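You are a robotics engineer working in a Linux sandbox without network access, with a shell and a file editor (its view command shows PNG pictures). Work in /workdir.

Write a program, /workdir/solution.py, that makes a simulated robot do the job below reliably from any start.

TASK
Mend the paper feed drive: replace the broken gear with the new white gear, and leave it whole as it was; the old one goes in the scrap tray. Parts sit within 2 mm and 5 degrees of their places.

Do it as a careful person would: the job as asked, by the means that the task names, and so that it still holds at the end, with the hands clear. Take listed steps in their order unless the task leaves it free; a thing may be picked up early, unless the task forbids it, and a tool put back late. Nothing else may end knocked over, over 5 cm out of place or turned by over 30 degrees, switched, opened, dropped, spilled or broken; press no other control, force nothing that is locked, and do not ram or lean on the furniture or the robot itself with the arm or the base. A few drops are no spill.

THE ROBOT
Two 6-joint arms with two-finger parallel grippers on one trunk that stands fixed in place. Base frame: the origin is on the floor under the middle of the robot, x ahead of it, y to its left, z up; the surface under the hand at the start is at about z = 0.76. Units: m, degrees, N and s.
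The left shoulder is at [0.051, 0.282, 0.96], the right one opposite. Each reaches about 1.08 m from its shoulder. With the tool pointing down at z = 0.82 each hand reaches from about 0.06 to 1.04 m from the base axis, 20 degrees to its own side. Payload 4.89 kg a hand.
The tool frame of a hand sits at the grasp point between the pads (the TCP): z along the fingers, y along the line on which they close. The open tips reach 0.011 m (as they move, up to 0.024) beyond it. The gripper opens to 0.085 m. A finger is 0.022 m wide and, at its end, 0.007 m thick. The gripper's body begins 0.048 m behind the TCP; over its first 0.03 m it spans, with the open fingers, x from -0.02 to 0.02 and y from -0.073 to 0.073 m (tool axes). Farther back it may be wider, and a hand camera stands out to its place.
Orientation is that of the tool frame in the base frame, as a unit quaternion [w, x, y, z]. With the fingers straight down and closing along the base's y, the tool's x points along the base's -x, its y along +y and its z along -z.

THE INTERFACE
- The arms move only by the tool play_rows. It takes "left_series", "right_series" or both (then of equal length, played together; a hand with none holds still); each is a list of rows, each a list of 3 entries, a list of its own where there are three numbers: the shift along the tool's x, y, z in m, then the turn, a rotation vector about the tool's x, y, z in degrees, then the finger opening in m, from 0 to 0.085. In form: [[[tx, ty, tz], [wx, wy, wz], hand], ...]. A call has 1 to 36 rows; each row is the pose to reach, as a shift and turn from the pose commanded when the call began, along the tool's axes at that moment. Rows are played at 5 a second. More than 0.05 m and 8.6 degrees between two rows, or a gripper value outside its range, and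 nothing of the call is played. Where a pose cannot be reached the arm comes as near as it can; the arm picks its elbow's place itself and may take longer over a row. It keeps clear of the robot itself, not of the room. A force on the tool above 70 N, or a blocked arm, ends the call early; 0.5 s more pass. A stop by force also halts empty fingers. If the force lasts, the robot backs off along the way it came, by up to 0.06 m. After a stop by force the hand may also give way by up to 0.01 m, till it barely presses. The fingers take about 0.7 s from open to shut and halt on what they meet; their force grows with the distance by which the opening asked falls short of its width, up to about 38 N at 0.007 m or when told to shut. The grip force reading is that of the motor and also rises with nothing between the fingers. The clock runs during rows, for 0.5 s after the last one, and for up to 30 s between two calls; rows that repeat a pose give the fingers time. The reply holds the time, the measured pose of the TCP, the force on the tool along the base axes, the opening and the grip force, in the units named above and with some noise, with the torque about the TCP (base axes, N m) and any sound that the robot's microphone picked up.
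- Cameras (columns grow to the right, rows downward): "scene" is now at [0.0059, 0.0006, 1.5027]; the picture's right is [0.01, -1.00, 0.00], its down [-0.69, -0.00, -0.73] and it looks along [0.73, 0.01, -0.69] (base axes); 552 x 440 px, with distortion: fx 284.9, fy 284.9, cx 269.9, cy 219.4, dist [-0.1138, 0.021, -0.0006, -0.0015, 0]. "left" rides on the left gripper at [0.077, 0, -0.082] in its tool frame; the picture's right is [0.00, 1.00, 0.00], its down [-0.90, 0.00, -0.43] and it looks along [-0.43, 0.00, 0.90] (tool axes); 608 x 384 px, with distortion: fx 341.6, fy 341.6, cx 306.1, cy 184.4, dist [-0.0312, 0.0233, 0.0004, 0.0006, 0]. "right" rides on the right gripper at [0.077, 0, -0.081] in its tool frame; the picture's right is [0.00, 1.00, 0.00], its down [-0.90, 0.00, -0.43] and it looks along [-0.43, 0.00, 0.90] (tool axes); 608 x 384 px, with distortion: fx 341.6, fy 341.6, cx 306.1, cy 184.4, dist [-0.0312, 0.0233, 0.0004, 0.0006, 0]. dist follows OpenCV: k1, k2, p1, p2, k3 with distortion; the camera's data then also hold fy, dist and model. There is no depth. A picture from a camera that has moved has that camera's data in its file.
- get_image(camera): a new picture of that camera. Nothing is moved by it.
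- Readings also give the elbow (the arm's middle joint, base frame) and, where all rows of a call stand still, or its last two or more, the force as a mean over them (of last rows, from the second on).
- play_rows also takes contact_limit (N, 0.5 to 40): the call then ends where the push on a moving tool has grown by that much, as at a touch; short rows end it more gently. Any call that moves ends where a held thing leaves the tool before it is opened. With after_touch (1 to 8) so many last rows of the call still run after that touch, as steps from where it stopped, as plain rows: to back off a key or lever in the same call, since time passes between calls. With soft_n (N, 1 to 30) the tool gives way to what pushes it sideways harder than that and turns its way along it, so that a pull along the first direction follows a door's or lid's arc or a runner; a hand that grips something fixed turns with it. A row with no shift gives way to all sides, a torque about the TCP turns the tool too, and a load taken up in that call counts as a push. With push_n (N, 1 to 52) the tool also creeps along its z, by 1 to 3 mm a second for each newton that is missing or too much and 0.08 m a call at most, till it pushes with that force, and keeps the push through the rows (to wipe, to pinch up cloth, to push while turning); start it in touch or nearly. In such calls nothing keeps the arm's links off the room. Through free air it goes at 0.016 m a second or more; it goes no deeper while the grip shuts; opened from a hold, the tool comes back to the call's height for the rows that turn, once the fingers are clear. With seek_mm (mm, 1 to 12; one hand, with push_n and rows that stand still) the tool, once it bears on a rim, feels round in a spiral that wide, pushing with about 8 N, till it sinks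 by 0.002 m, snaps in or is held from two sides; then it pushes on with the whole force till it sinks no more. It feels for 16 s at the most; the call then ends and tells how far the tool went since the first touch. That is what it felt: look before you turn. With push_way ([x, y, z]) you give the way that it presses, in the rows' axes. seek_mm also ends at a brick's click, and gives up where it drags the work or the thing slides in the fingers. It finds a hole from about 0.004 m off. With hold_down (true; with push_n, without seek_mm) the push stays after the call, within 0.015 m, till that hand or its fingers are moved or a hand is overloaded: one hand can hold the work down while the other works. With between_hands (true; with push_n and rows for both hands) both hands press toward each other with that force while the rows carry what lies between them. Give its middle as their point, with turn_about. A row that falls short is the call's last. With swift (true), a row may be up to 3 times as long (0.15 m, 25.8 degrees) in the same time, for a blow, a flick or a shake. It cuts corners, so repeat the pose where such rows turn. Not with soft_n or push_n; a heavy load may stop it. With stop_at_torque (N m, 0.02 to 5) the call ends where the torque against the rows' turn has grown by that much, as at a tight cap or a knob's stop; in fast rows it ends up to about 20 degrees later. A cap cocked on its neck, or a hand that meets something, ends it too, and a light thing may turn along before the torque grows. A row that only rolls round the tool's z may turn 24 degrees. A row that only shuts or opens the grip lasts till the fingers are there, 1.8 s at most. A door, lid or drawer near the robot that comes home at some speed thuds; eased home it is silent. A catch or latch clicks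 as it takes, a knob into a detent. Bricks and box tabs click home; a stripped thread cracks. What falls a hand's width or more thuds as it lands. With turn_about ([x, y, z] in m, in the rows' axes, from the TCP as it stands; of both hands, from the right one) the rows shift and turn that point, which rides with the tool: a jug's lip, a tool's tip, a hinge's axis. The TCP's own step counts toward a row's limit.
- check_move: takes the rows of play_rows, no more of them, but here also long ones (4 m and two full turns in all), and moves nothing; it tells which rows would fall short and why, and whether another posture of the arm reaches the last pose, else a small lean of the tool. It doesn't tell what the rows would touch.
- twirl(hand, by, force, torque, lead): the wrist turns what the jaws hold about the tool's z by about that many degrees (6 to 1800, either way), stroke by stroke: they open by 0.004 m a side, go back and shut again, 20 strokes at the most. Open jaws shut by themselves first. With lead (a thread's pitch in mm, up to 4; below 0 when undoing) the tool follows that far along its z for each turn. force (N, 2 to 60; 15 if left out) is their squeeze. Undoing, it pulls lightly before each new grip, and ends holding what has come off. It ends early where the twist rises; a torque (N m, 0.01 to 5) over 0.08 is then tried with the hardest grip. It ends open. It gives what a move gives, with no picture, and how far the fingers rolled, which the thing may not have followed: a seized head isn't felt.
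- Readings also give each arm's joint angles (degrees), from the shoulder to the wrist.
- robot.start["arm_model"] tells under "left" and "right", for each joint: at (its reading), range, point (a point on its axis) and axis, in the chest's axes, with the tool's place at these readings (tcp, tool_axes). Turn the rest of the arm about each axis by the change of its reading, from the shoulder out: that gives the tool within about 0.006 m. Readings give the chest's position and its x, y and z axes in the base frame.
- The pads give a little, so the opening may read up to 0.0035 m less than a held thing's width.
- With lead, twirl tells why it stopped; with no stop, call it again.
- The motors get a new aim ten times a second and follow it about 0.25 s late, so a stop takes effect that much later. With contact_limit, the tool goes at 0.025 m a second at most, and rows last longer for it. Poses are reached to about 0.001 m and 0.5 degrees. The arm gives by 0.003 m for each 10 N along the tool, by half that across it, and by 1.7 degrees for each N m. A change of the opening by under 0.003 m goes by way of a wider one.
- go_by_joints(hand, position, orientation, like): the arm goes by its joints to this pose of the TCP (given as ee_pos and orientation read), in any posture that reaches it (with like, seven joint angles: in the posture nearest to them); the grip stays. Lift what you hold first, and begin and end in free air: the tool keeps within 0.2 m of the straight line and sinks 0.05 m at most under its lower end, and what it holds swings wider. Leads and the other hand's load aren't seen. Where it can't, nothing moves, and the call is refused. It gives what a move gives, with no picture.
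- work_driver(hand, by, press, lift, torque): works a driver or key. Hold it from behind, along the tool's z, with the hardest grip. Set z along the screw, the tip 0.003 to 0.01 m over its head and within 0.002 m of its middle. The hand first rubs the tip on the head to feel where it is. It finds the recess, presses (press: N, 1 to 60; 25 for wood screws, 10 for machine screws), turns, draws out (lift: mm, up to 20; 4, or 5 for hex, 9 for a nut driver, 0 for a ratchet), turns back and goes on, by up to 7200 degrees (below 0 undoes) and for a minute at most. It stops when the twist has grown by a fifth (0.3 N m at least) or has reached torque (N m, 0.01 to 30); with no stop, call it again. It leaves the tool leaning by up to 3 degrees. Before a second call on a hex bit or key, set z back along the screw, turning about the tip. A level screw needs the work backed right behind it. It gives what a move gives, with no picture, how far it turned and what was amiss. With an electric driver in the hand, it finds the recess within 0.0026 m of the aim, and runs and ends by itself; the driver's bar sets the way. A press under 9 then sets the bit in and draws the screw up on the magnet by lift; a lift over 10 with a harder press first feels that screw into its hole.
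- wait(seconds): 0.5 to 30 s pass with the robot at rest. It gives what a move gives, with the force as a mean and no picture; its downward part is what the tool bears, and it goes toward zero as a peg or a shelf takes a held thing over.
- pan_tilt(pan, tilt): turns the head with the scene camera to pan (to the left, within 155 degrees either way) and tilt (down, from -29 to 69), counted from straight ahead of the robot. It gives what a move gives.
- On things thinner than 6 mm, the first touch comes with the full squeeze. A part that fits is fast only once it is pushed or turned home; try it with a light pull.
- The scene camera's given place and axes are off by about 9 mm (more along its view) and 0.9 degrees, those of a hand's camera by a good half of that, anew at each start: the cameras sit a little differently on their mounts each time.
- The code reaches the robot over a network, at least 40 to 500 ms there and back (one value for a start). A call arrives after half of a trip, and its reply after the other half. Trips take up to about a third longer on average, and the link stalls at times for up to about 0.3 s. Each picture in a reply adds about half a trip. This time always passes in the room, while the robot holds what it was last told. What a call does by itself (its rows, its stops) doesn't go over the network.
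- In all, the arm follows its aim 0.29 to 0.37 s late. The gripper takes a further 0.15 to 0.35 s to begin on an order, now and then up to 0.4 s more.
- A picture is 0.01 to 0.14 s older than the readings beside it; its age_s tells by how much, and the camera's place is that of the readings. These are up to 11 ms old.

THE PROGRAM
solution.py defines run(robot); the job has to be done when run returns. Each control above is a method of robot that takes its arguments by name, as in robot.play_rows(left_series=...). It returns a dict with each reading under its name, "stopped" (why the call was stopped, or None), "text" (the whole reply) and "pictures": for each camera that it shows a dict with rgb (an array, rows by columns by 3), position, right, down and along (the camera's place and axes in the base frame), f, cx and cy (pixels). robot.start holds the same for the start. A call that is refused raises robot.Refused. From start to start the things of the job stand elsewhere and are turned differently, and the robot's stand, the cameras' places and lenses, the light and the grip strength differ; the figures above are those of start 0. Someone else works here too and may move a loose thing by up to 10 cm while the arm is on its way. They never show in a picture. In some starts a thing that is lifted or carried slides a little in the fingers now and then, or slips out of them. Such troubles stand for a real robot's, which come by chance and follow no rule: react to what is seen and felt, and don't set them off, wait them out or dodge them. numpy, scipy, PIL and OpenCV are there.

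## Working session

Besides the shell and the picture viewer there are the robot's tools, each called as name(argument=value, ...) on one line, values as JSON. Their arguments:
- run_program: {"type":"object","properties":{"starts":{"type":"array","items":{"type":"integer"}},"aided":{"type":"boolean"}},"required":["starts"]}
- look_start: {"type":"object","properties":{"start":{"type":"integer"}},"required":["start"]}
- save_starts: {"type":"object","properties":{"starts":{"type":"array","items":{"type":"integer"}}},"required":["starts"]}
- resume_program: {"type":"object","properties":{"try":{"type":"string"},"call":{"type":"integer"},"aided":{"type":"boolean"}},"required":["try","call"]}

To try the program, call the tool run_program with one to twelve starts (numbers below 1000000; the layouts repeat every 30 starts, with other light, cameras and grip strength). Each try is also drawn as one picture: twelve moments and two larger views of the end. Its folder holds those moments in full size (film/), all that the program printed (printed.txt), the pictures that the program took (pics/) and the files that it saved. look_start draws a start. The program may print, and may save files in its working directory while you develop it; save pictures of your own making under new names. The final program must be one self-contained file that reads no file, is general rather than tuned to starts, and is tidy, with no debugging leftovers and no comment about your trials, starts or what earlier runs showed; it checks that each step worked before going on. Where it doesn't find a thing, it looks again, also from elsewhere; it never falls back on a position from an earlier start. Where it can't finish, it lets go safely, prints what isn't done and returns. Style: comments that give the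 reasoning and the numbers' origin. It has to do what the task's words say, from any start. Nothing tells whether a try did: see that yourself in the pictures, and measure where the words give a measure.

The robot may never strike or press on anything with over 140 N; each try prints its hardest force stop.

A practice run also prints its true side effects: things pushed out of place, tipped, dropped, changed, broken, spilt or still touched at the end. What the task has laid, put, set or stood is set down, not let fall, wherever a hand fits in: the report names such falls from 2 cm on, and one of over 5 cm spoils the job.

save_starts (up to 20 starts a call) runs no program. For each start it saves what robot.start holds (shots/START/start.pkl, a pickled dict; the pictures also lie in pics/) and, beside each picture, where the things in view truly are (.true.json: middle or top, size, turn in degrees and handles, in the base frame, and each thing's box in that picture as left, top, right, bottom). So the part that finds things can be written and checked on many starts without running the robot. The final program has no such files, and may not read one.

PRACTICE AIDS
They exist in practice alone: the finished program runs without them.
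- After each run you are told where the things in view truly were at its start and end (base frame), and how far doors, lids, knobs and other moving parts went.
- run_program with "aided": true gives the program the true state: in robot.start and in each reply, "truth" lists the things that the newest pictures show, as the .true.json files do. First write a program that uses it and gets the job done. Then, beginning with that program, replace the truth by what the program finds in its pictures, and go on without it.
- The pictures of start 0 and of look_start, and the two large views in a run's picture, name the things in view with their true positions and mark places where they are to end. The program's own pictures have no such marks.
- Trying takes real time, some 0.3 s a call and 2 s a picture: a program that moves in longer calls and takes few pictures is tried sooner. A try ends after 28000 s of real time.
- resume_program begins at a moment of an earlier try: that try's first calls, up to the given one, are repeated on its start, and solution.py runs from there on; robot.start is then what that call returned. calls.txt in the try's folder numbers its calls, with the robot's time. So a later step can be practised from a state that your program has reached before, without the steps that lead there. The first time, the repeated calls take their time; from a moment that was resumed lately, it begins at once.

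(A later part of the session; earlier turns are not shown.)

View /workdir/pics/z1.png

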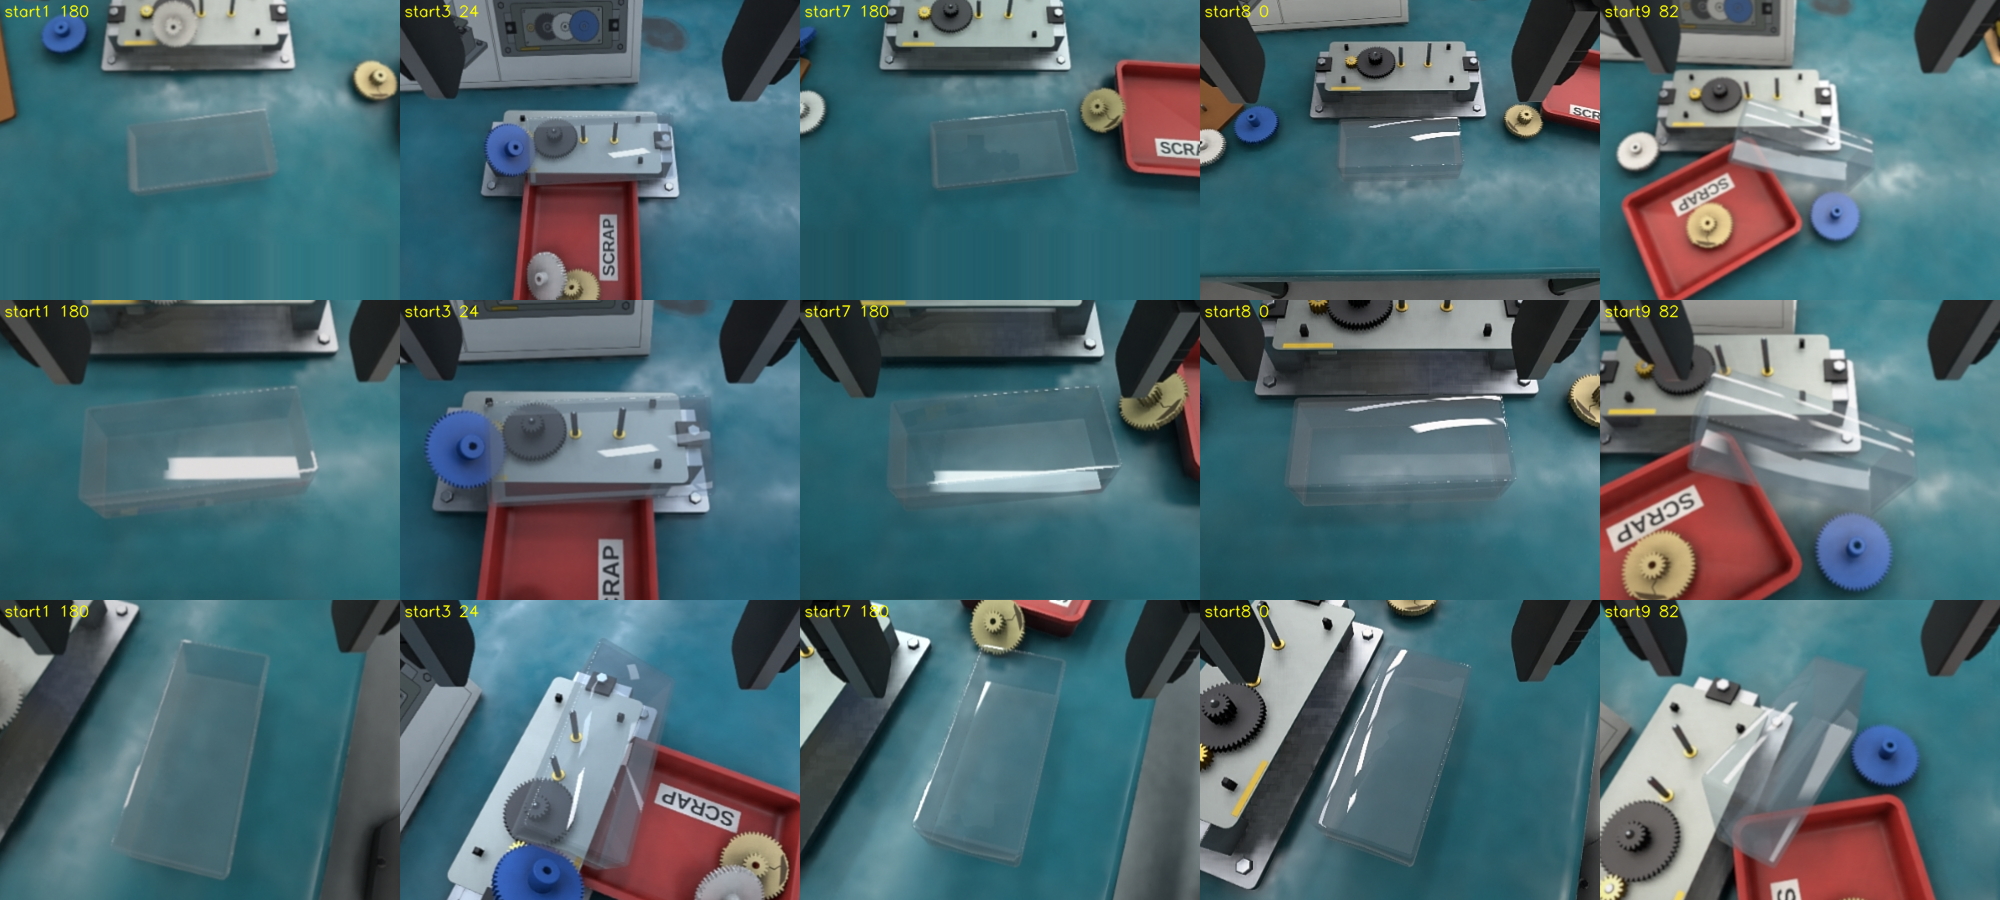

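```bash
cd /workdir && ls && wc -l s*.py && cat s1_core.py
```

```text
ba.py
build.sh
data.py
data2.py
dim1.py
dim2.py
dim3.py
dim4.py
dim5.py
dim6.py
e1.py
e2.py
e3.py
e4.py
e5.py
e6.py
e7.py
e8.py
edit.py
final.py
job_aided.py
lib.py
m0.npy
m1.npy
m_core.py
mk.sh
mont.py
mounts.pkl
o1.py
old
pics
pose0.pkl
reach.py
runs
s1_core.py
s2_things.py
s3_arm.py
s4_job.py
s9_debug.py
s9_drop.py
shots
solution.py
start0
stats1.py
t1.py
t_all.py
t_cal.py
t_cover.py
t_find.py
t_gear.py
t_gear2.py
t_hunt.py
t_hunt2.py
tab.py
v_bench.py
v_core.py
v_cover.py
v_drive.py
v_gear.py
v_gear2.py
vis.py
vis2.py
z1.py
z2.py
z4.py
z5.py
   374 s1_core.py
   321 s2_things.py
   102 s3_arm.py
   395 s4_job.py
    60 s9_debug.py
    26 s9_drop.py
  1245 solution.py
    14 stats1.py
  2537 total
"""Mend the paper feed drive.

As the leaflet shows: the cover comes off, then the blue gear, which overlaps the broken one; the
broken gear goes to the scrap tray, the white gear onto its shaft, and blue gear and cover go back.

Things are found by fitting small models to the hand cameras' pictures. Their sizes (in mm) and
colours are measured on the parts; places always come from this run's pictures. Every transfer is
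one loop: see the part, plan a grip that clears its neighbours, take it, measure it in the fingers,
set it down by touch, and see that it is there. Whatever goes amiss leads back into that loop.
"""
from collections import namedtuple

import cv2
import numpy as np
from scipy.spatial.transform import Rotation

MM = 0.001
UP = np.array([0.0, 0.0, 1.0])
TABLE_Z = 0.76


# ---------------------------------------------------------------- geometry

def turn(axis, degrees):
    return Rotation.from_rotvec(np.radians(degrees) * np.asarray(axis, float)).as_matrix()


def unit(v):
    return v / np.maximum(np.linalg.norm(v, axis=-1, keepdims=True), 1e-12)


def wrap(angle, period=360.0):
    return (angle + period / 2) % period - period / 2


def angle_between(a, b):
    return np.degrees(np.arccos(np.clip(a @ b, -1, 1)))


class Pose:
    """A frame: a * b chains two frames, pose(points) maps points out of it."""

    def __init__(self, p=(0, 0, 0), R=np.eye(3)):
        self.p, self.R = np.array(p, float), np.array(R, float)

    def __mul__(self, other):
        return Pose(self(other.p), self.R @ other.R)

    def __call__(self, points):
        return np.asarray(points, float) @ self.R.T + self.p

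    def inv(self):
        return Pose(-self.R.T @ self.p, self.R.T)

    def raised(self, millimetres):
        return Pose(self.p + UP * millimetres * MM, self.R)

    def at_height_of(self, other):
        return self.raised((other.p[2] - self.p[2]) / MM)

    def nudged(self, step):
        """Shifted by step[:3] (mm) and turned by step[3:] (degrees), along its own axes."""
        step = np.asarray(step, float)
        return self * Pose(step[:3] * MM, Rotation.from_rotvec(step[3:], degrees=True).as_matrix())

    def step_to(self, other):
        gap = self.inv() * other
        return np.r_[gap.p / MM, Rotation.from_matrix(gap.R).as_rotvec(degrees=True)]

    def near(self, other, millimetres, degrees):
        step = self.step_to(other)
        return np.linalg.norm(step[:3]) < millimetres and np.linalg.norm(step[3:]) < degrees

    def scatter(self, steps, points):
        """The points as each of many nudged poses would map them: steps x points x 3."""
        spins = Rotation.from_rotvec(steps[:, 3:], degrees=True).as_matrix()
        return points @ (self.R @ spins).swapaxes(1, 2) + self(steps[:, None, :3] * MM)

    @property
    def yaw(self):
        return np.degrees(np.arctan2(self.R[1, 0] - self.R[0, 1], self.R[0, 0] + self.R[1, 1]))

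    @property
    def tilt(self):
        return angle_between(self.R[:, 2], UP)


def flat(x, y, z, yaw=0.0):
    """An upright frame, given in mm and degrees."""
    return Pose(np.array([x, y, z]) * MM, turn(UP, yaw))


OVER = Pose(R=turn((1, 0, 0), 180))


def lattice(xs, ys, zs):
    return np.stack(np.meshgrid(xs, ys, zs, indexing="ij"), -1).reshape(-1, 3) * MM


def circle(radius, z, count=24):
    a = np.arange(count) * 2 * np.pi / count
    return np.column_stack([radius * np.cos(a), radius * np.sin(a), np.full(count, z)]) * MM


# ---------------------------------------------------------------- the hand

# The hand camera in the tool frame as specified (its axes: right, down, along).
CAMERA = Pose((0.077, 0, -0.082), turn((0, 1, 0), -25.5) @ turn(UP, 90))


def downward(heading, lean=0.0):
    """Fingers down; the camera looks toward `heading`, and so do the fingers, by `lean`."""
    return turn(UP, heading) @ turn((0, 1, 0), -lean) @ np.diag([-1.0, 1.0, -1.0])


def heading_of(tool):
    return np.degrees(np.arctan2(-tool.R[0, 1], tool.R[1, 1]))


def tip_reach(opening):
    """How far (mm) the finger tips stand beyond the TCP: 11 open, 24 shut, on an arc."""
    return 24 - 13 * (max(opening - 10, 0) / 75) ** 2


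def finger_hulls(opening):
    """Pad and linkage of each finger as convex hulls in the tool frame."""
    y, z = opening / 2, tip_reach(opening)
    tip = lattice((-11, 11), (y, y + 7), z)
    root = lattice((-11, 11), (y, y + 16), (z - 45, z - 22))
    knuckle = lattice((-20, 20), (y + 2, 73), (-70, z - 50))
    return [np.vstack(part) * (1, side, 1) for part in ((tip, root), (root, knuckle)) for side in (1, -1)]


def hand_points(width, opening):
    """Points on the fingers, all the way from `opening` to `width`, on the body and on the camera."""
    z = tip_reach(width)
    finger = [lattice(np.linspace(-11, 11, 5), np.linspace(width / 2, opening / 2 + thick, 4), z - back)
              for back, thick in ((0, 7), (12, 9.5), (24, 12), (37, 14), (46, 31))]
    body = lattice((-20, 0, 20), (20, 45, 73), -48), lattice((62, 92), (0, 15), -66), lattice((-45, 45), 45, -130)
    half = np.vstack([*finger, *body])
    return np.vstack([half, half * (1, -1, 1)])


# ---------------------------------------------------------------- pictures

def tint(rgb):
    """Log colour ratios and, weighted less, log brightness: light and cast only add to them."""
    r, g, b = np.moveaxis(np.log(np.asarray(rgb, np.float32) + 8), -1, 0)
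    return np.stack([r - g, b - (r + g) / 2, 0.15 * (r + g + b)], -1)


class View:
    """One hand-camera picture. `mount` corrects the camera's stated place on the hand."""

    def __init__(self, picture, opening, mount):
        self.rgb = np.asarray(picture["rgb"], np.float32)
        self.K = np.array([[picture["f"], 0, picture["cx"]],
                           [0, picture.get("fy", picture["f"]), picture["cy"]], [0, 0, 1]])
        self.dist = np.array(picture.get("dist", np.zeros(5)), float)
        axes = np.column_stack([picture["right"], picture["down"], picture["along"]])
        self.stated = Pose(picture["position"], Rotation.from_matrix(axes).as_matrix())
        self.remount(mount)
        self.smooth, soft = cv2.GaussianBlur(self.rgb, (0, 0), 0.6), cv2.GaussianBlur(self.rgb, (0, 0), 1.5)
        self.hsv = cv2.cvtColor(soft, cv2.COLOR_RGB2HSV)
        self.seen = np.ones(self.rgb.shape[:2], np.float32)
        self.tints = np.dstack([tint(soft), self.seen])
        for hull in finger_hulls(opening):
            self.hide((self.camera * CAMERA.inv())(hull))

    def remount(self, mount):
        self.camera = self.stated.nudged(mount)

    def hide(self, points):
        """Leave out the part of the picture that these points span, and 4 pixels round it."""
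        hull = cv2.convexHull(np.round(self.project(points)).astype(np.int32))
        cv2.fillConvexPoly(self.seen, hull, 0)
        cv2.polylines(self.seen, [hull], True, 0, 8)
        self.tints[..., 3], self.ridge_maps = self.seen, {}

    def project(self, points):
        q = (points - self.camera.p) @ self.camera.R
        depth = np.maximum(q[..., 2], 0.01)
        x, y = np.clip(q[..., 0] / depth, -2, 2), np.clip(q[..., 1] / depth, -2, 2)
        k1, k2, p1, p2, k3 = self.dist
        r = x * x + y * y
        gain = 1 + r * (k1 + r * (k2 + r * k3))
        u = x * gain + 2 * p1 * x * y + p2 * (r + 2 * x * x)
        v = y * gain + 2 * p2 * x * y + p1 * (r + 2 * y * y)
        return np.stack([self.K[0, 0] * u + self.K[0, 2], self.K[1, 1] * v + self.K[1, 2]], -1)

    def on_level(self, pixels, z):
        """Where the rays through these pixels meet the height z (one for all, or one each)."""
        xy = cv2.undistortPoints(np.asarray(pixels, float).reshape(-1, 1, 2), self.K, self.dist)
        rays = np.column_stack([xy.reshape(-1, 2), np.ones(len(xy))]) @ self.camera.R.T
        return self.camera.p + rays * ((z - self.camera.p[2]) / np.minimum(rays[:, 2], -0.05))[:, None]

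    def sample(self, pixels, image):
        count = pixels.size // 2
        grid = np.resize(pixels.astype(np.float32), (count // 1024 + 1, 1024, 2))
        values = cv2.remap(image, grid, None, cv2.INTER_LINEAR, borderMode=cv2.BORDER_CONSTANT)
        return values.reshape(-1, *image.shape[2:])[:count].reshape(pixels.shape[:-1] + image.shape[2:])

    def shows(self, pixels):
        return self.sample(pixels, self.seen) > 0.99

    def coloured(self, colour):
        """1 where the picture has this colour: ranges of hue (degrees) and saturation, least value."""
        (first, last), (palest, fullest), darkest = colour
        hue, saturation, value = np.moveaxis(self.hsv, -1, 0)
        return self.seen * (((hue - first) % 360 <= last - first) & (saturation >= palest)
                            & (saturation <= fullest) & (value >= darkest))

    def patches(self, colour, z, areas):
        """The middles of the patches of a colour whose area (mm2), at the height z, is in range."""
        middles = []
        mask = self.coloured(colour).astype(np.uint8)
        for outline in cv2.findContours(mask, cv2.RETR_EXTERNAL, cv2.CHAIN_APPROX_SIMPLE)[0]:
            moments = cv2.moments((self.on_level(cv2.convexHull(outline), z)[:, :2] / MM).astype(np.float32))
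            if areas[0] < moments["m00"] < areas[1]:
                middles.append(np.r_[np.array([moments["m10"], moments["m01"]]) / moments["m00"] * MM, z])
        return middles

    def ridges(self, width):
        """Edge map, smeared over `width` pixels, as (cos, sin) of twice the edge's normal.

        Faint and bold edges count nearly alike, so the clear cover shows; the broad slopes of
        the table's sheen drop out in the difference of two blurs."""
        if width not in self.ridge_maps:
            image, seen = cv2.GaussianBlur(self.rgb, (0, 0), 1.0), self.seen[..., None]
            gx, gy = cv2.Sobel(image, -1, 1, 0) / 8, cv2.Sobel(image, -1, 0, 1) / 8
            xx, xy, yy = (gx * gx).sum(2), (gx * gy).sum(2), (gy * gy).sum(2)
            edge = seen * np.dstack([xx - yy, 2 * xy]) / (xx + yy + 6)[..., None]
            self.ridge_maps[width] = seen * (cv2.GaussianBlur(edge, (0, 0), width)
                                             - cv2.GaussianBlur(edge, (0, 0), 3 * width + 2))
        return self.ridge_maps[width]

    def roughness(self):
        """Near 1 where edges run every way within a few pixels, as on a row of teeth; 0 on plain edges."""
        gx, gy = cv2.Sobel(self.smooth, -1, 1, 0) / 8, cv2.Sobel(self.smooth, -1, 0, 1) / 8
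        xx, xy, yy = (cv2.GaussianBlur(product.sum(2), (0, 0), 1.8) for product in (gx * gx, gx * gy, gy * gy))
        least = (xx + yy) / 2 - np.hypot((xx - yy) / 2, xy)
        return self.seen * least / (least + 12 + 0.05 * (xx + yy))


# ---------------------------------------------------------------- searching and fitting
# A span or slack gives, for each of a pose's six steps, how far it may be off.
# An edge model gives, for a camera at `eye` (in the thing's own frame), rows of six numbers:
# a point on an edge and the edge's direction. A colour model's rows are a point and its tint.

def line(a, b, step=2.0):
    a, b = np.array(a, float), np.array(b, float)
    count = max(1, round(np.linalg.norm(b - a) / step))
    points = a + (b - a) * ((np.arange(count) + 0.5) / count)[:, None]
    return np.hstack([points * MM, np.tile(unit(b - a), (count, 1))])


def ring(radius, z, count):
    points = circle(radius, z, count)
    return np.hstack([points, unit(np.cross(UP, points))])


def rectangle(half_x, half_y, z, trim, step=2.0):
    """The four straight sides of a rectangle, `trim` short of its corners."""
    return np.vstack([line((s * half_x, trim - half_y, z), (s * half_x, half_y - trim, z), step) for s in (1, -1)]
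                     + [line((trim - half_x, s * half_y, z), (half_x - trim, s * half_y, z), step) for s in (1, -1)])


def paint(rgb, *points):
    points = np.vstack([some[:, :3] for some in points])
    return np.hstack([points, np.tile(tint(rgb), (len(points), 1))])


def in_batches(score, steps):
    return np.concatenate([score(some) for some in np.array_split(steps, len(steps) // 1500 + 1)])


def search(score, pose, span, cell):
    """The best pose within the span: sample each cell a few times, then close in on the best.

    score(steps, stage) rates the nudged poses, more strictly from stage to stage.
    Returns the pose and its score."""
    random, span = np.random.default_rng(0), np.array(span, float)
    count = int(np.clip(3 * np.prod(np.maximum(1, span / cell)), 600, 60000))
    steps, spread = random.uniform(-1, 1, (count, 6)) * span, np.minimum(span, cell)
    for stage in range(5):
        scores = in_batches(lambda some: score(some, stage), steps)
        best = steps[np.argsort(-scores)[:24 >> stage]]
        steps = np.vstack([best, np.repeat(best, 480 // len(best), axis=0)])
        steps[len(best):] += random.normal(0, 0.6, steps[len(best):].shape) * spread
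        spread = spread * 0.6
    return pose.nudged(best[0]), scores.max()


def colour_score(view, pose, steps, colours):
    """Correlation of the model's tints with the picture's, for each nudged pose."""
    wanted = colours[:, 3:] - colours[:, 3:].mean(0)
    found, seen = np.split(view.sample(view.project(pose.scatter(steps, colours[:, :3])), view.tints), [3], axis=2)
    found = seen * (found - (seen * found).sum(1, keepdims=True) / (seen.sum(1, keepdims=True) + 1e-6))
    # The floor under the picture's variance keeps plain patches from scoring by their grain.
    variance = (found ** 2).sum((1, 2)) + 0.1 * (wanted ** 2).sum()
    return (found * wanted).sum((1, 2)) / np.sqrt(variance * (wanted ** 2).sum())


def search_colours(view, pose, colours, span):
    return search(lambda steps, _: colour_score(view, pose, steps, colours), pose, span, (2, 2, 2, 4, 4, 3))


def edge_score(view, pose, steps, edges, width):
    """How well the edges lie on edges in the picture, for each nudged pose."""
    ends = np.vstack([edges[:, :3], edges[:, :3] + 0.5 * MM * edges[:, 3:]])
    start, end = np.split(view.project(pose.scatter(steps, ends)), 2, axis=1)
    u, v = np.moveaxis(unit(end - start), -1, 0)
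    found = view.sample(start, view.ridges(width))
    return np.mean(found[..., 0] * (v * v - u * u) - found[..., 1] * 2 * u * v, axis=1)


def search_edges(views, pose, model, span, width=4):
    def score(steps, stage):
        eyes = [pose.nudged(steps[0] * (stage > 0)).inv()(view.camera.p) for view in views]
        return np.mean([edge_score(view, pose, steps, model(eye)[::1 if stage else 3], max(1, width >> stage))
                        for view, eye in zip(views, eyes)], axis=0)

    return search(score, pose, span, np.array((0.4, 0.4, 0.6, 0.6, 0.6, 0.4)) * width)


def find_edges(view, pose, model, reach, run):
    """For each model point, the colour step across its edge that is nearest and clearest.

    It looks `reach` pixels to either side and averages over `run` pixels along the edge. Returns
    the model points in view, their edge normals, the pixels found and a weight that grows from
    0 to 1 as the step rises out of the picture's grain."""
    edges = model(pose.inv()(view.camera.p))
    edges = edges[view.shows(view.project(pose(edges[:, :3])))]
    pixels = view.project(pose(edges[:, :3]))
    along = unit(view.project(pose(edges[:, :3] + 0.2 * MM * edges[:, 3:])) - pixels)
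    normal = along[:, ::-1] * (1, -1)
    offsets = np.arange(-reach - 1, reach + 1.01, 0.5)
    grid = (pixels[:, None, None] + offsets[:, None, None] * normal[:, None, None]
            + np.linspace(-run, run, 2 * int(np.ceil(run)) + 1)[:, None] * along[:, None, None])
    profile = view.sample(grid, view.smooth).mean(2)
    slope = np.linalg.norm(profile[:, 2:] - profile[:, :-2], axis=-1)
    left, mid, right, offsets = slope[:, :-2], slope[:, 1:-1], slope[:, 2:], offsets[2:-2]
    clear = mid / (mid + 6.0) * ((mid >= left) & (mid > right))
    pick = np.arange(len(clear)), np.argmax(clear * np.exp(-0.5 * (offsets / (0.7 * reach)) ** 2), axis=1)
    bend = np.minimum(left[pick] - 2 * mid[pick] + right[pick], -1e-6)
    offset = offsets[pick[1]] + np.clip(0.25 * (left[pick] - right[pick]) / bend, -0.25, 0.25)
    return edges[:, :3], normal, pixels + offset[:, None] * normal, clear[pick]


def misfit(views, pose, matches):
    return np.concatenate([np.sum((view.project(pose(points)) - found) * normal, axis=1)
                           for view, (points, normal, found, _) in zip(views, matches)])


def solve(residuals, matches, step, slack, scale):
    """Robust Gauss-Newton steps. Returns the step and the share of edges then met to 0.7 px."""
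    free, weight = np.flatnonzero(slack), np.concatenate([match[3] for match in matches])
    prior, step = 1 / np.array(slack, float)[free] ** 2, step.copy()
    for _ in range(3):
        error = residuals(step)
        slope = np.column_stack([residuals(step + 0.01 * np.eye(len(step))[i]) - error for i in free]) / 0.01
        # Neighbouring edge points share their errors, so each counts as if it were 1.5 px off.
        weighted = slope.T * (weight ** 2 / (1 + (error / scale) ** 2) / 1.5 ** 2)
        step[free] -= np.linalg.solve(weighted @ slope + np.diag(prior), weighted @ error + prior * step[free])
    return step, np.sum((np.abs(residuals(step)) < 0.7) & (weight > 0.3)) / max(len(weight), 40)


def fit(views, pose, model, slack, reaches=(3, 2, 1.5, 1.5), run=2.0):
    """Pull the model onto the pictures' edges. Returns the pose and the share of edges met."""
    step = np.zeros(6)
    for reach in reaches:
        matches = [find_edges(view, pose.nudged(step), model, reach, run) for view in views]
        step, share = solve(lambda step: misfit(views, pose.nudged(step), matches), matches, step, slack, reach / 4)
    return pose.nudged(step), share
```

```bash
cd /workdir && cat s2_things.py
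```

```text
# ---------------------------------------------------------------- the things on the bench
# Each thing has a pose and tells its solid columns, so that the hand can keep clear of it.

# Hue, saturation and least value, wide enough for the cameras' casts and the table's sheen.
TEAL, BROWN, RED = ((165, 204), (0.12, 1), 30), ((14, 36), (0.28, 1), 40), ((-15, 12), (0.3, 1), 40)
BLUE, BEIGE, WHITE = ((206, 245), (0.18, 1), 30), ((33, 66), (0.14, 0.55), 70), ((0, 360), (0, 0.14), 100)
TABLE_RGB = (42, 97, 110)


def column(pose, half_x, half_y, radius, top):
    """A column whose plan is a rectangle grown by `radius`; `top` is above the pose (all in mm)."""
    return np.r_[pose.p[:2], np.radians(pose.yaw), half_x * MM, half_y * MM, radius * MM, pose.p[2] + top * MM]


class Support:
    """A thing that parts are taken from and put on. It stands level, at a known height."""
    anchor = np.zeros(3)  # the middle of its patch of colour
    pose = None

    def bears(self, part):
        return bool(np.all(np.abs(self.pose.inv()(part.pose.p)) < np.array(self.extent) * MM))

    def spot(self, view):
        """Try the colour model on every patch of its colour, turned every way. Returns score and pose."""
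        found = [(0.0, None)]
        for middle in view.patches(self.colour, TABLE_Z + self.level * MM + self.anchor[2], self.areas):
            if 0.3 < middle[0] < 1.1 and abs(middle[1]) < 0.7:
                shifted = self.colours - np.r_[self.anchor, 0, 0, 0]
                pose, score = search_colours(view, Pose(middle), shifted, (self.leeway, self.leeway, 0, 0, 0, 180))
                found.append((score * self.is_real(view, pose * Pose(-self.anchor)), pose * Pose(-self.anchor)))
        return max(found, key=lambda pair: pair[0])

    def is_real(self, view, pose):
        return True

    def refine(self, view):
        """Its pose as seen from close by, or None if it is not there. What is fixed stays as it is."""
        return self.pose


class Drive(Support):
    """Its frame is the middle of the plate's top; y runs from the blue gear to the motor's pinion."""
    name, level, extent, symmetry = "drive", 42, (35, 77, 10), 360
    colour, areas, leeway, sure = BLUE, (400, 4000), 8, 0.62
    LAST, MIDDLE, FIRST, MOTOR = (flat(0, y, 1) for y in (-32.5, -3.7, 22.8, 48.4))
    anchor = LAST((0, 0, 0.018))
    fixed_colours = np.vstack([
        paint((80, 84, 88), FIRST(circle(17, 5, 20)[:11]), FIRST(circle(4, 12, 6))),  # black gear
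        paint((170, 155, 90), MOTOR(circle(3.8, 4, 8))),  # brass pinion
        paint((180, 155, 60), line((-31.8, 40, 0), (-31.8, 68, 0), 3)),  # yellow label
        paint((55, 57, 60), lattice((-6.5, 6.5), (-85, -73, 73, 85), (2.7, 2.7))),  # clamps
        paint((130, 138, 140), rectangle(26, 67, 0, 0, 10))])  # plate
    colours = np.vstack([
        fixed_colours,
        paint((100, 125, 175), LAST(circle(19, 18, 20)), LAST(circle(13, 18, 10))),
        paint((170, 160, 125), MIDDLE(circle(16.5, 11.7, 20)[:11]), MIDDLE(circle(4, 22, 6)))])

    def is_real(self, view, pose):
        """The leaflet has a drawing of it, but that has paper all round, not table or tray."""
        pixels = view.project(pose(rectangle(60, 112, -42, 0, 10)[:, :3]))
        return view.sample(pixels, view.coloured(TEAL) + view.coloured(RED)).sum() > 0.5 * view.shows(pixels).sum()

    @staticmethod
    def edges(eye):
        """Label, plate and clamps: they show with the cover on or off."""
        x, y = eye[:2] / MM
        edges = [line((-29.9, 40, 0), (-29.9, 67, 0))] + [line((-33.2, y, 0), (-30.4, y, 0), 1) for y in (38.5, 69)]
        for s in (1, -1):
            edges += [line((34.2 * s, -69, z), (34.2 * s, 69, z), 3) for z in ((0, -1.9) if s * x > 36 else (0,))]
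            z = 2.7 if s * y > 70 else 0
            edges.append(line((-8, 71.1 * s, z), (8, 71.1 * s, z), 1.5))
            for t in (1, -1):
                if s * y < 77:
                    edges.append(line((12 * t, 76 * s, 0), (28 * t, 76 * s, 0)))
                z = 2.7 if t * x < 9 else 0
                edges.append(line((9 * t, 72 * s, z), (9 * t, (85 if z else 75) * s, z)))
        return np.vstack(edges)

    def calibrate(self, views, colours):
        """From views of several sides: the camera's true place on the hand, the drive's pose, the share met.

        An error of the mount turns with the hand while the drive stays, so the two come apart."""
        matches = []
        for view in views:
            pose, _ = search_colours(view, self.pose, colours, (24, 24, 0, 0, 0, 8))
            pose, _ = search_edges([view], pose, self.edges, (3, 3, 8, 0, 0, 2), 2)
            pose, _ = fit([view], pose, self.edges, (5, 5, 5, 1, 1, 1))
            matches.append(find_edges(view, pose, self.edges, 1.5, 2))

        def residuals(step):
            for view in views:
                view.remount(step[:6])
            return misfit(views, self.pose.nudged(step[6:]), matches)

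        step = np.zeros(12)
        for scale in (20, 5, 1, 0.4, 0.4):
            step, share = solve(residuals, matches, step, (5, 5, 5, 0.6, 0.6, 0.6, 20, 20, 0.3, 0.05, 0.05, 5), scale)
            if scale <= 1:
                matches = [find_edges(view, self.pose.nudged(step[6:]), self.edges, 1.5, 2) for view in views]
        return step[:6], self.pose.nudged(step[6:]), share

    def columns(self):
        parts = [(Pose(), 45, 96, 0, -36), (Pose(), 35, 77, 0, 0), (Pose(), 20, 90, 0, -2),  # base, plate, stands
                 (self.LAST, 0, 0, 2, 30), (self.MIDDLE, 0, 0, 2, 24.5),  # shafts
                 (self.FIRST, 0, 0, 20.5, 6), (self.FIRST, 0, 0, 7.5, 17), (self.MOTOR, 0, 0, 7, 9)]
        parts += [(flat(x, y, 0), 2, 2, 0, 7) for x in (23, -23) for y in (57, -57)]  # the cover's posts
        parts += [(flat(0, y, 0), 9, 8, 0, 8) for y in (79, -79)]  # clamps and their bolts
        return [column(self.pose * where, *size) for where, *size in parts]


class Board(Support):
    """The peg board, 137 square. Its frame is the middle of its top."""
    name, level, extent, symmetry = "peg board", 6, (68, 68, 10), 90
    colour, areas, leeway, sure = BROWN, (6000, 26000), 20, 0.72
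    PEGS = [flat(x, y, 0) for x in (38.1, -38.1) for y in (38.1, -38.1)]
    colours = np.vstack([paint((140, 98, 65), rectangle(62, 62, 0, 0, 10), rectangle(18, 18, 0, 0, 12)),
                         paint(TABLE_RGB, rectangle(77, 77, -6, 0, 10))])

    @staticmethod
    def edges(eye):
        """The pegs' sides, and its outline: the lower edge of a side that faces the camera, else the upper one."""
        edges = rectangle(68.7, 68.7, 0, 6)
        outward = np.where(np.abs(edges[:, :3]) > 67 * MM, np.sign(edges[:, :3]), 0)
        edges[outward @ eye > 68 * MM, 2] = -6 * MM
        feet = [peg.p / MM + side * unit(np.cross(UP, eye - peg.p)) for peg in Board.PEGS for side in (2, -2)]
        return np.vstack([edges] + [line(foot, foot + 8 * UP, 1.5) for foot in feet])

    def refine(self, view):
        pose, _ = search_colours(view, self.pose, self.colours, (20, 20, 0, 0, 0, 6))
        pose, _ = search_edges([view], pose, self.edges, (6, 6, 0, 0, 0, 3))
        pose, share = fit([view], pose, self.edges, (3, 3, 1, 0, 0, 2), (4, 3, 2, 1.5))
        return pose.at_height_of(self.pose) if share > 0.55 and pose.near(self.pose, 22, 10) else None

    def columns(self):
        return [column(self.pose, 68, 68, 0, 0)] + [column(self.pose * peg, 0, 0, 2, 10) for peg in self.PEGS]


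class Tray(Support):
    """The scrap tray, 100 x 130 with sloping walls. Its frame is the middle of its floor."""
    name, level, extent, symmetry = "scrap tray", 4, (45, 60, 25), 180
    colour, areas, leeway, sure = RED, (4000, 20000), 20, 0.68
    anchor = UP * 0.015
    colours = np.vstack([paint((190, 75, 75), rectangle(46, 61, 20, 0, 10), rectangle(15, 30, 0, 0, 15)),
                         paint(TABLE_RGB, rectangle(55, 70, 20, 0, 10))])

    def refine(self, view):
        """From close by its ends may be hidden, so the old pose stays unless a new one is clearly better."""
        pose, score = search_colours(view, self.pose, self.colours, (20, 20, 0, 0, 0, 6))
        if score < colour_score(view, self.pose, np.zeros((1, 6)), self.colours)[0] + 0.05:
            pose = self.pose
        return pose if score > 0.45 and pose.near(self.pose, 22, 10) else None

    def columns(self):
        walls = [(flat(45 * s, 0, 0), 5, 65) for s in (1, -1)] + [(flat(0, 60 * s, 0), 50, 5) for s in (1, -1)]
        return [column(self.pose, 50, 65, 0, 0)] + [column(self.pose * where, *half, 0, 20) for where, *half in walls]


class Part:
    """A loose part. `pose` is where it was last seen; `lost` says that it is not there any more."""
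    pose, lost = None, False

    def grips(self):
        """Each way to hold it, as (cost, tool's pose in the part's frame, opening).

        The pads stay parallel to its axis; deep, straight and central grips hold best."""
        for lean in range(-30, 31, 5):
            R = downward(0, lean)
            for past, shift, spare in ((a, b, c) for a in self.depths for b in self.shifts for c in (13, 7)):
                tool = Pose(np.array((shift, 0, self.waist)) * MM - R[:, 2] * (tip_reach(self.width) - past) * MM, R)
                cost = abs(lean) / 5 + (self.depths[0] - past) / 4 + abs(shift) / 5 + (13 - spare) / 3
                for spin in self.spins:
                    yield cost, flat(0, 0, 0, spin) * tool, self.width + spare


class Gear(Part):
    """A gear of module 0.8, in mm from the middle of its foot: a boss, the wheel, a hub or pinion on top."""
    spins, shifts = range(-180, 180, 15), (0,)

    def __init__(self, name, colour, teeth, under, face, height):
        self.name, self.colour, self.teeth, self.height = name, colour, teeth, height
        self.under, self.face = under, face
        self.radius, self.width, self.waist = 0.4 * teeth + 0.12, 0.8 * teeth - 1, (under + face) / 2
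        # How far the tips pass the wheel's middle; the deepest ends 1.8 mm above the foot.
        self.depths = [self.waist - 1.8] + [past for past in (10, 7, 5, 3.5) if past < self.waist - 3]
        self.outline = np.vstack([circle(self.radius + 1, under, 16), circle(self.radius + 1, face, 16),
                                  circle(4.3, 0, 6), circle(7.5, height, 6)])

    def columns(self):
        tops = self.pose(self.outline)[:, 2] / MM
        wheel, hub = self.pose((0, 0, self.waist * MM)), self.pose((0, 0, self.height * MM))
        return [column(Pose((*wheel[:2], 0)), 0, 0, self.radius + 1, tops[:32].max()),
                column(Pose((*hub[:2], 0)), 0, 0, 7.5, tops.max())]

    def side(self, eye):
        """The heights of the wheel's face and of the bore's end on the side that is turned to the eye."""
        return (self.face, self.height) if eye[2] > self.waist * MM else (self.under, 0)

    def edges(self, eye):
        """Tip, flank, root and flank of each tooth, with a tooth on the x axis; the bore, weighted thrice."""
        out, (face, end) = circle(1, 0, 4 * self.teeth) / MM, self.side(eye)
        radius = self.radius + np.resize([1.0, 0, -0.6, 0], (len(out), 1))
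        way = np.cross(UP, out) + np.resize([0, -2.5, 0, 2.5], (len(out), 1)) * out
        teeth = np.hstack([(out * radius + UP * face) * MM, unit(way)])
        return np.vstack([teeth] + [ring(2, end, 16)] * 3)

    def tooth_waves(self, view, pose, steps):
        """The beat of tooth and gap, as a complex number for each nudged pose and each tooth.

        Its angle tells where in its pitch the tooth stands; if all agree, the sum's size nears 1."""
        face, _ = self.side(pose.inv()(view.camera.p))
        rim, inside = circle(self.radius + 0.1, face, 4 * self.teeth), circle(self.radius - 2.5, face, self.teeth)
        pixels = view.project(pose.scatter(steps, np.vstack([rim, inside])))
        rim, inside = np.split(view.sample(pixels, view.smooth), [4 * self.teeth], axis=1)
        unlike = np.linalg.norm(rim.reshape(len(steps), -1, 4, 3) - inside[:, :, None], axis=-1)
        wave, seen = -unlike @ np.array([1, 1j, -1, -1j]), view.shows(pixels[:, :4 * self.teeth:4])
        return seen * wave / (np.abs(wave) + 6) / np.maximum(seen.sum(1, keepdims=True), 0.7 * self.teeth)

    def measure(self, view, guess, span):
        """The pose near the guess, and how sure that is: the share of edges met, if beat and colour agree."""
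        def beat(steps, stage):
            # At first only neighbouring teeth need be in step; in the end, all of them.
            sectors = np.linspace(0, self.teeth, max(1, 8 >> stage), endpoint=False).astype(int)
            return np.abs(np.add.reduceat(self.tooth_waves(view, guess, steps), sectors, axis=1)).sum(1)

        pose, strength = search(beat, guess, span, (0.6, 0.6, 1.2, 3, 3, 1))
        phase = np.angle(self.tooth_waves(view, pose, np.zeros((1, 6))).sum(), deg=True) / self.teeth
        slack = np.minimum(span, (3, 3, 3, 6, 6, 0)) + (0, 0, 0, 0, 0, 1)
        pose, share = fit([view], pose * flat(0, 0, 0, phase), self.edges, slack, (2, 1.5, 1.5, 1), 0.5)
        colour = view.sample(view.project(pose(circle(15, self.waist))), view.coloured(self.colour)).mean()
        # A gear is round: its turn is kept as it was guessed.
        return pose * flat(0, 0, 0, (pose.inv() * guess).yaw), share * (strength > 0.35 and colour > 0.3)

    def standing(self, view):
        if self.pose.tilt > 0.1:
            return self.measure(view, self.pose, (5, 5, 4, 4, 4, 0))
        pose, share = self.measure(view, self.pose, (8, 8, 1.5, 0, 0, 0))
        return pose.at_height_of(self.pose), share

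    def placed(self, view):
        return self.measure(view, self.pose, (5, 5, 5, 3, 3, 0))

    def held(self, view):
        """The pads centre it and square it; it can slide between them, and swing about their line."""
        across = self.pose.R.T @ view.camera.R[:, 0]
        spin = flat(0, 0, 0, np.degrees(np.arctan2(-across[0], across[1])))
        pose, share = self.measure(view, self.pose * spin, (8, 1.2, 10, 2, 14, 0))
        return pose * spin.inv(), share

    def identify(self, views, guess):
        """Its pose however it lies, given a point near its wheel: first the rough ring, then the single teeth."""
        rings = np.vstack([circle(self.radius - 0.3, 0, 24), circle(self.radius - 6, 0, 12)])
        maps = [np.dstack([view.roughness(), view.coloured(self.colour)]) for view in views]
        blurred = [[cv2.GaussianBlur(each, (0, 0), width) for each in maps] for width in (3, 2, 1, 1, 1)]

        def ring_score(steps, stage):
            found = sum(view.sample(view.project(guess.scatter(steps, rings)), each)
                        for view, each in zip(views, blurred[stage]))
            return found[:, :24, 0].mean(1) + 0.5 * (found[:, 24:, 1] - found[:, 24:, 0]).mean(1)

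        face, _ = search(ring_score, guess, (35, 35, 12, 60, 60, 0), (3, 3, 5, 12, 12, 1))
        view = min(views, key=lambda view: angle_between(unit(view.camera.p - face.p), face.R[:, 2]))
        self.dbg = face
        ways = face * flat(0, 0, -self.face), face * OVER * flat(0, 0, -self.under)
        self.both = [self.measure(view, pose, (2.5, 2.5, 4, 9, 9, 0)) for pose in ways]
        return max(self.both, key=lambda pair: pair[1])


class Cover(Part):
    """The clear cover, 54 x 120 x 36, in mm from the middle of its rim."""
    name, width, waist = "cover", 54, 22
    spins, shifts, depths = (90, -90), (0, 15, -15), (16, 10, 4)
    outline = lattice((-27, 0, 27), np.linspace(-60, 60, 9), (0, 36))

    def columns(self):
        middle = self.pose((0, 0, 0.018))
        return [column(Pose((*middle[:2], 0), self.pose.R), 27, 60, 0, self.pose(self.outline)[:, 2].max() / MM)]

    @staticmethod
    def edges(eye):
        """Its outline and, seen through it, its walls' inner edges, where pictures show these rounded edges."""
        x, y = eye[:2] / MM
        edges = [rectangle(25.4, 58.8, 34.2, 4, 4)]
        for s in (1, -1):
            if s * x > 27:
                edges.append(line((26.9 * s, -58, 1.4), (26.9 * s, 58, 1.4)))
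            else:
                edges += [line((26.8 * s, -57, 37.4), (26.8 * s, 57, 37.4)),
                          line((25.2 * s, -56, 1.4), (25.2 * s, 56, 1.4), 4)]
            if s * y > 60:
                edges.append(line((-25, 61 * s, 1.4), (25, 61 * s, 1.4), 1))
            else:
                edges += [line((-24, 59.3 * s, 37.4), (24, 59.3 * s, 37.4), 1),
                          line((-23, 58.4 * s, 1.4), (23, 58.4 * s, 1.4), 4)]
            edges += [line((25.7 * s, 61 * t, 2), (25.7 * s, 61 * t, 33))
                      for t in (1, -1) if (s * x > 27) != (t * y > 60)]
        return np.vstack(edges)

    def measure(self, view, guess, span):
        """Inner and outer edges are easily mixed up, so several starts compete."""
        starts = [guess] + [search_edges([view], guess, self.edges, span, width)[0] for width in (3, 6)]
        return max((fit([view], pose, self.edges, np.minimum(span, 3)) for pose in starts), key=lambda pair: pair[1])

    def standing(self, view):
        return self.measure(view, self.pose, (8, 8, 0, 0, 0, 5) if self.pose.tilt < 1 else (4, 4, 4, 4, 4, 4))

    def placed(self, view):
        return self.measure(view, self.pose, (3, 3, 5, 2, 2, 2))

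    def held(self, view):
        return self.measure(view, self.pose, (0.8, 8, 10, 8, 0.8, 0.8))

    range = 0.2

    def glimpses(self, view):
        start = flat(*self.pose.p[:2] / MM, TABLE_Z / MM, self.pose.yaw)
        return [search_edges([view], start, self.edges, (120, 120, 0, 0, 0, 20), 4)[0]]

    def identify(self, views, guess):
        return self.measure(views[-1], guess, (12, 12, 0, 0, 0, 8))
```

```bash
cd /workdir && cat s3_arm.py
```

```text
# ---------------------------------------------------------------- the arms

class Setback(Exception):
    """A step did not go as planned; the transfer goes on from a fresh look."""


class Stuck(Exception):
    """Nothing more can be tried."""


def rise(points, columns, beside, over):
    """How far the points must rise to be `over` above all columns that are nearer than `beside` (all in mm)."""
    x, y, yaw, half_x, half_y, radius, top = columns.T
    dx, dy = points[:, :1] - x, points[:, 1:2] - y
    gap = np.hypot(np.maximum(np.abs(dx * np.cos(yaw) + dy * np.sin(yaw)) - half_x, 0),
                   np.maximum(np.abs(dy * np.cos(yaw) - dx * np.sin(yaw)) - half_y, 0)) - radius
    return np.max((top - points[:, 2:]) / MM + over, where=gap < beside * MM, initial=0)


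def between(start, goal, step):
    """Poses on the straight way, at most `step` mm and 8 degrees apart. The heading never passes 180."""
    spin = start.step_to(goal)[3:]
    if abs(heading_of(goal) - heading_of(start)) > 180:
        spin = spin - 360 * unit(spin)
    count = int(max(np.linalg.norm(goal.p - start.p) / MM / step, np.linalg.norm(spin) / 8)) + 1
    return [Pose(start.p + k * (goal.p - start.p), start.R @ turn(spin, k)) for k in np.arange(1, count + 1) / count]


class Arm:
    """One arm. `aim` is the pose last commanded and `pose` the one measured; widths are in mm."""

    def __init__(self, robot, side):
        self.robot, self.side, self.sign = robot, side, 1 if side == "left" else -1
        self.note(robot.start)
        self.aim, self.opening = self.pose, 85
        self.mount, self.calibrated = np.zeros(6), False
        self.load, self.in_hand, self.release, self.heard = None, None, 85, ""

    def note(self, reply):
        w, x, y, z = reply[self.side + "_orientation"]
        self.pose = Pose(reply[self.side + "_ee_pos"], Rotation.from_quat([x, y, z, w]).as_matrix())
        self.width, self.pull = reply[self.side + "_grip_width"] / MM, -reply[self.side + "_ft_force"][2]

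    def reaches(self, tool, slack=0):
        """From the arm model: upper arm and forearm span 817 mm, of which 14 less `slack` are kept in hand.

        The wrist's joints lie 0.242 m behind the TCP, 0.133 m beside the arm's plane and 0.1 m apart."""
        wrist = tool.p - 0.242 * tool.R[:, 2] - (0.06, 0.42 * self.sign, 0.96)
        bearing = np.arctan2(wrist[1], wrist[0]) + self.sign * np.arcsin(min(1, 0.133 / np.hypot(*wrist[:2])))
        out = np.array([np.cos(bearing), np.sin(bearing), 0])
        joint = wrist - 0.1 * unit(np.cross(tool.R[:, 2], np.cross(UP, out)))
        return np.hypot(joint @ out, joint[2]) / MM < 817 - 14 + slack and abs(heading_of(tool)) < 137 + slack

    def points(self, opening):
        """The hand, on its way from its present width to `opening`, and its load, in the tool frame."""
        if self.load:
            return np.vstack([hand_points(self.width, self.width), self.in_hand(self.load.outline)])
        return hand_points(min(self.width, opening), max(self.width, opening))

    def height_over(self, tool):
        return (self.pose.p[2] - tool.p[2]) / MM

    def look(self):
        return View(self.robot.get_image(camera=self.side)["pictures"][self.side], self.width, self.mount)

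    def play(self, poses, **options):
        """One call of play_rows. Returns whether all of it was played."""
        steps = [self.aim.step_to(pose) for pose in poses]
        rows = [[(step[:3] * MM).tolist(), step[3:].tolist(), self.opening * MM] for step in steps]
        reply = self.robot.play_rows(**{self.side + "_series": rows}, **options)
        self.note(reply)
        self.heard += "".join(line for line in reply["text"].splitlines() if line.startswith("heard"))
        done = not reply["stopped"] and "out of reach" not in reply["text"]
        self.aim = poses[-1] if done and "push_n" not in options else self.pose
        if self.load:
            part, part.pose = self.load, self.pose * self.in_hand
            if self.width < part.width - 5 or "left the tool" in reply["text"]:
                self.load, part.lost = None, True
                raise Setback(f"the {part.name} slipped out of the fingers")
        return done

    def move(self, *goals, step=30, rest=1, **options):
        """Through the goals in rows of `step` mm, then `rest` rows to settle. Returns whether it got there."""
        goals = [self.aim, *goals]
        poses = [pose for start, goal in zip(goals, goals[1:]) for pose in between(start, goal, step)]
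        poses += goals[-1:] * rest
        return all(self.play(poses[i:i + 36], **options) for i in range(0, len(poses), 36))

    def align(self, tolerance):
        """The joints stick and slip by a millimetre or two: take most of what is left as the aim's error."""
        goal = self.aim
        for _ in range(3):
            if self.pose.near(goal, tolerance, 0.7):
                break
            self.aim = goal.nudged(0.7 * goal.step_to(self.pose))
            self.move(goal, step=2)

    def spread(self, opening):
        self.opening = opening
        self.move(rest=3)
```

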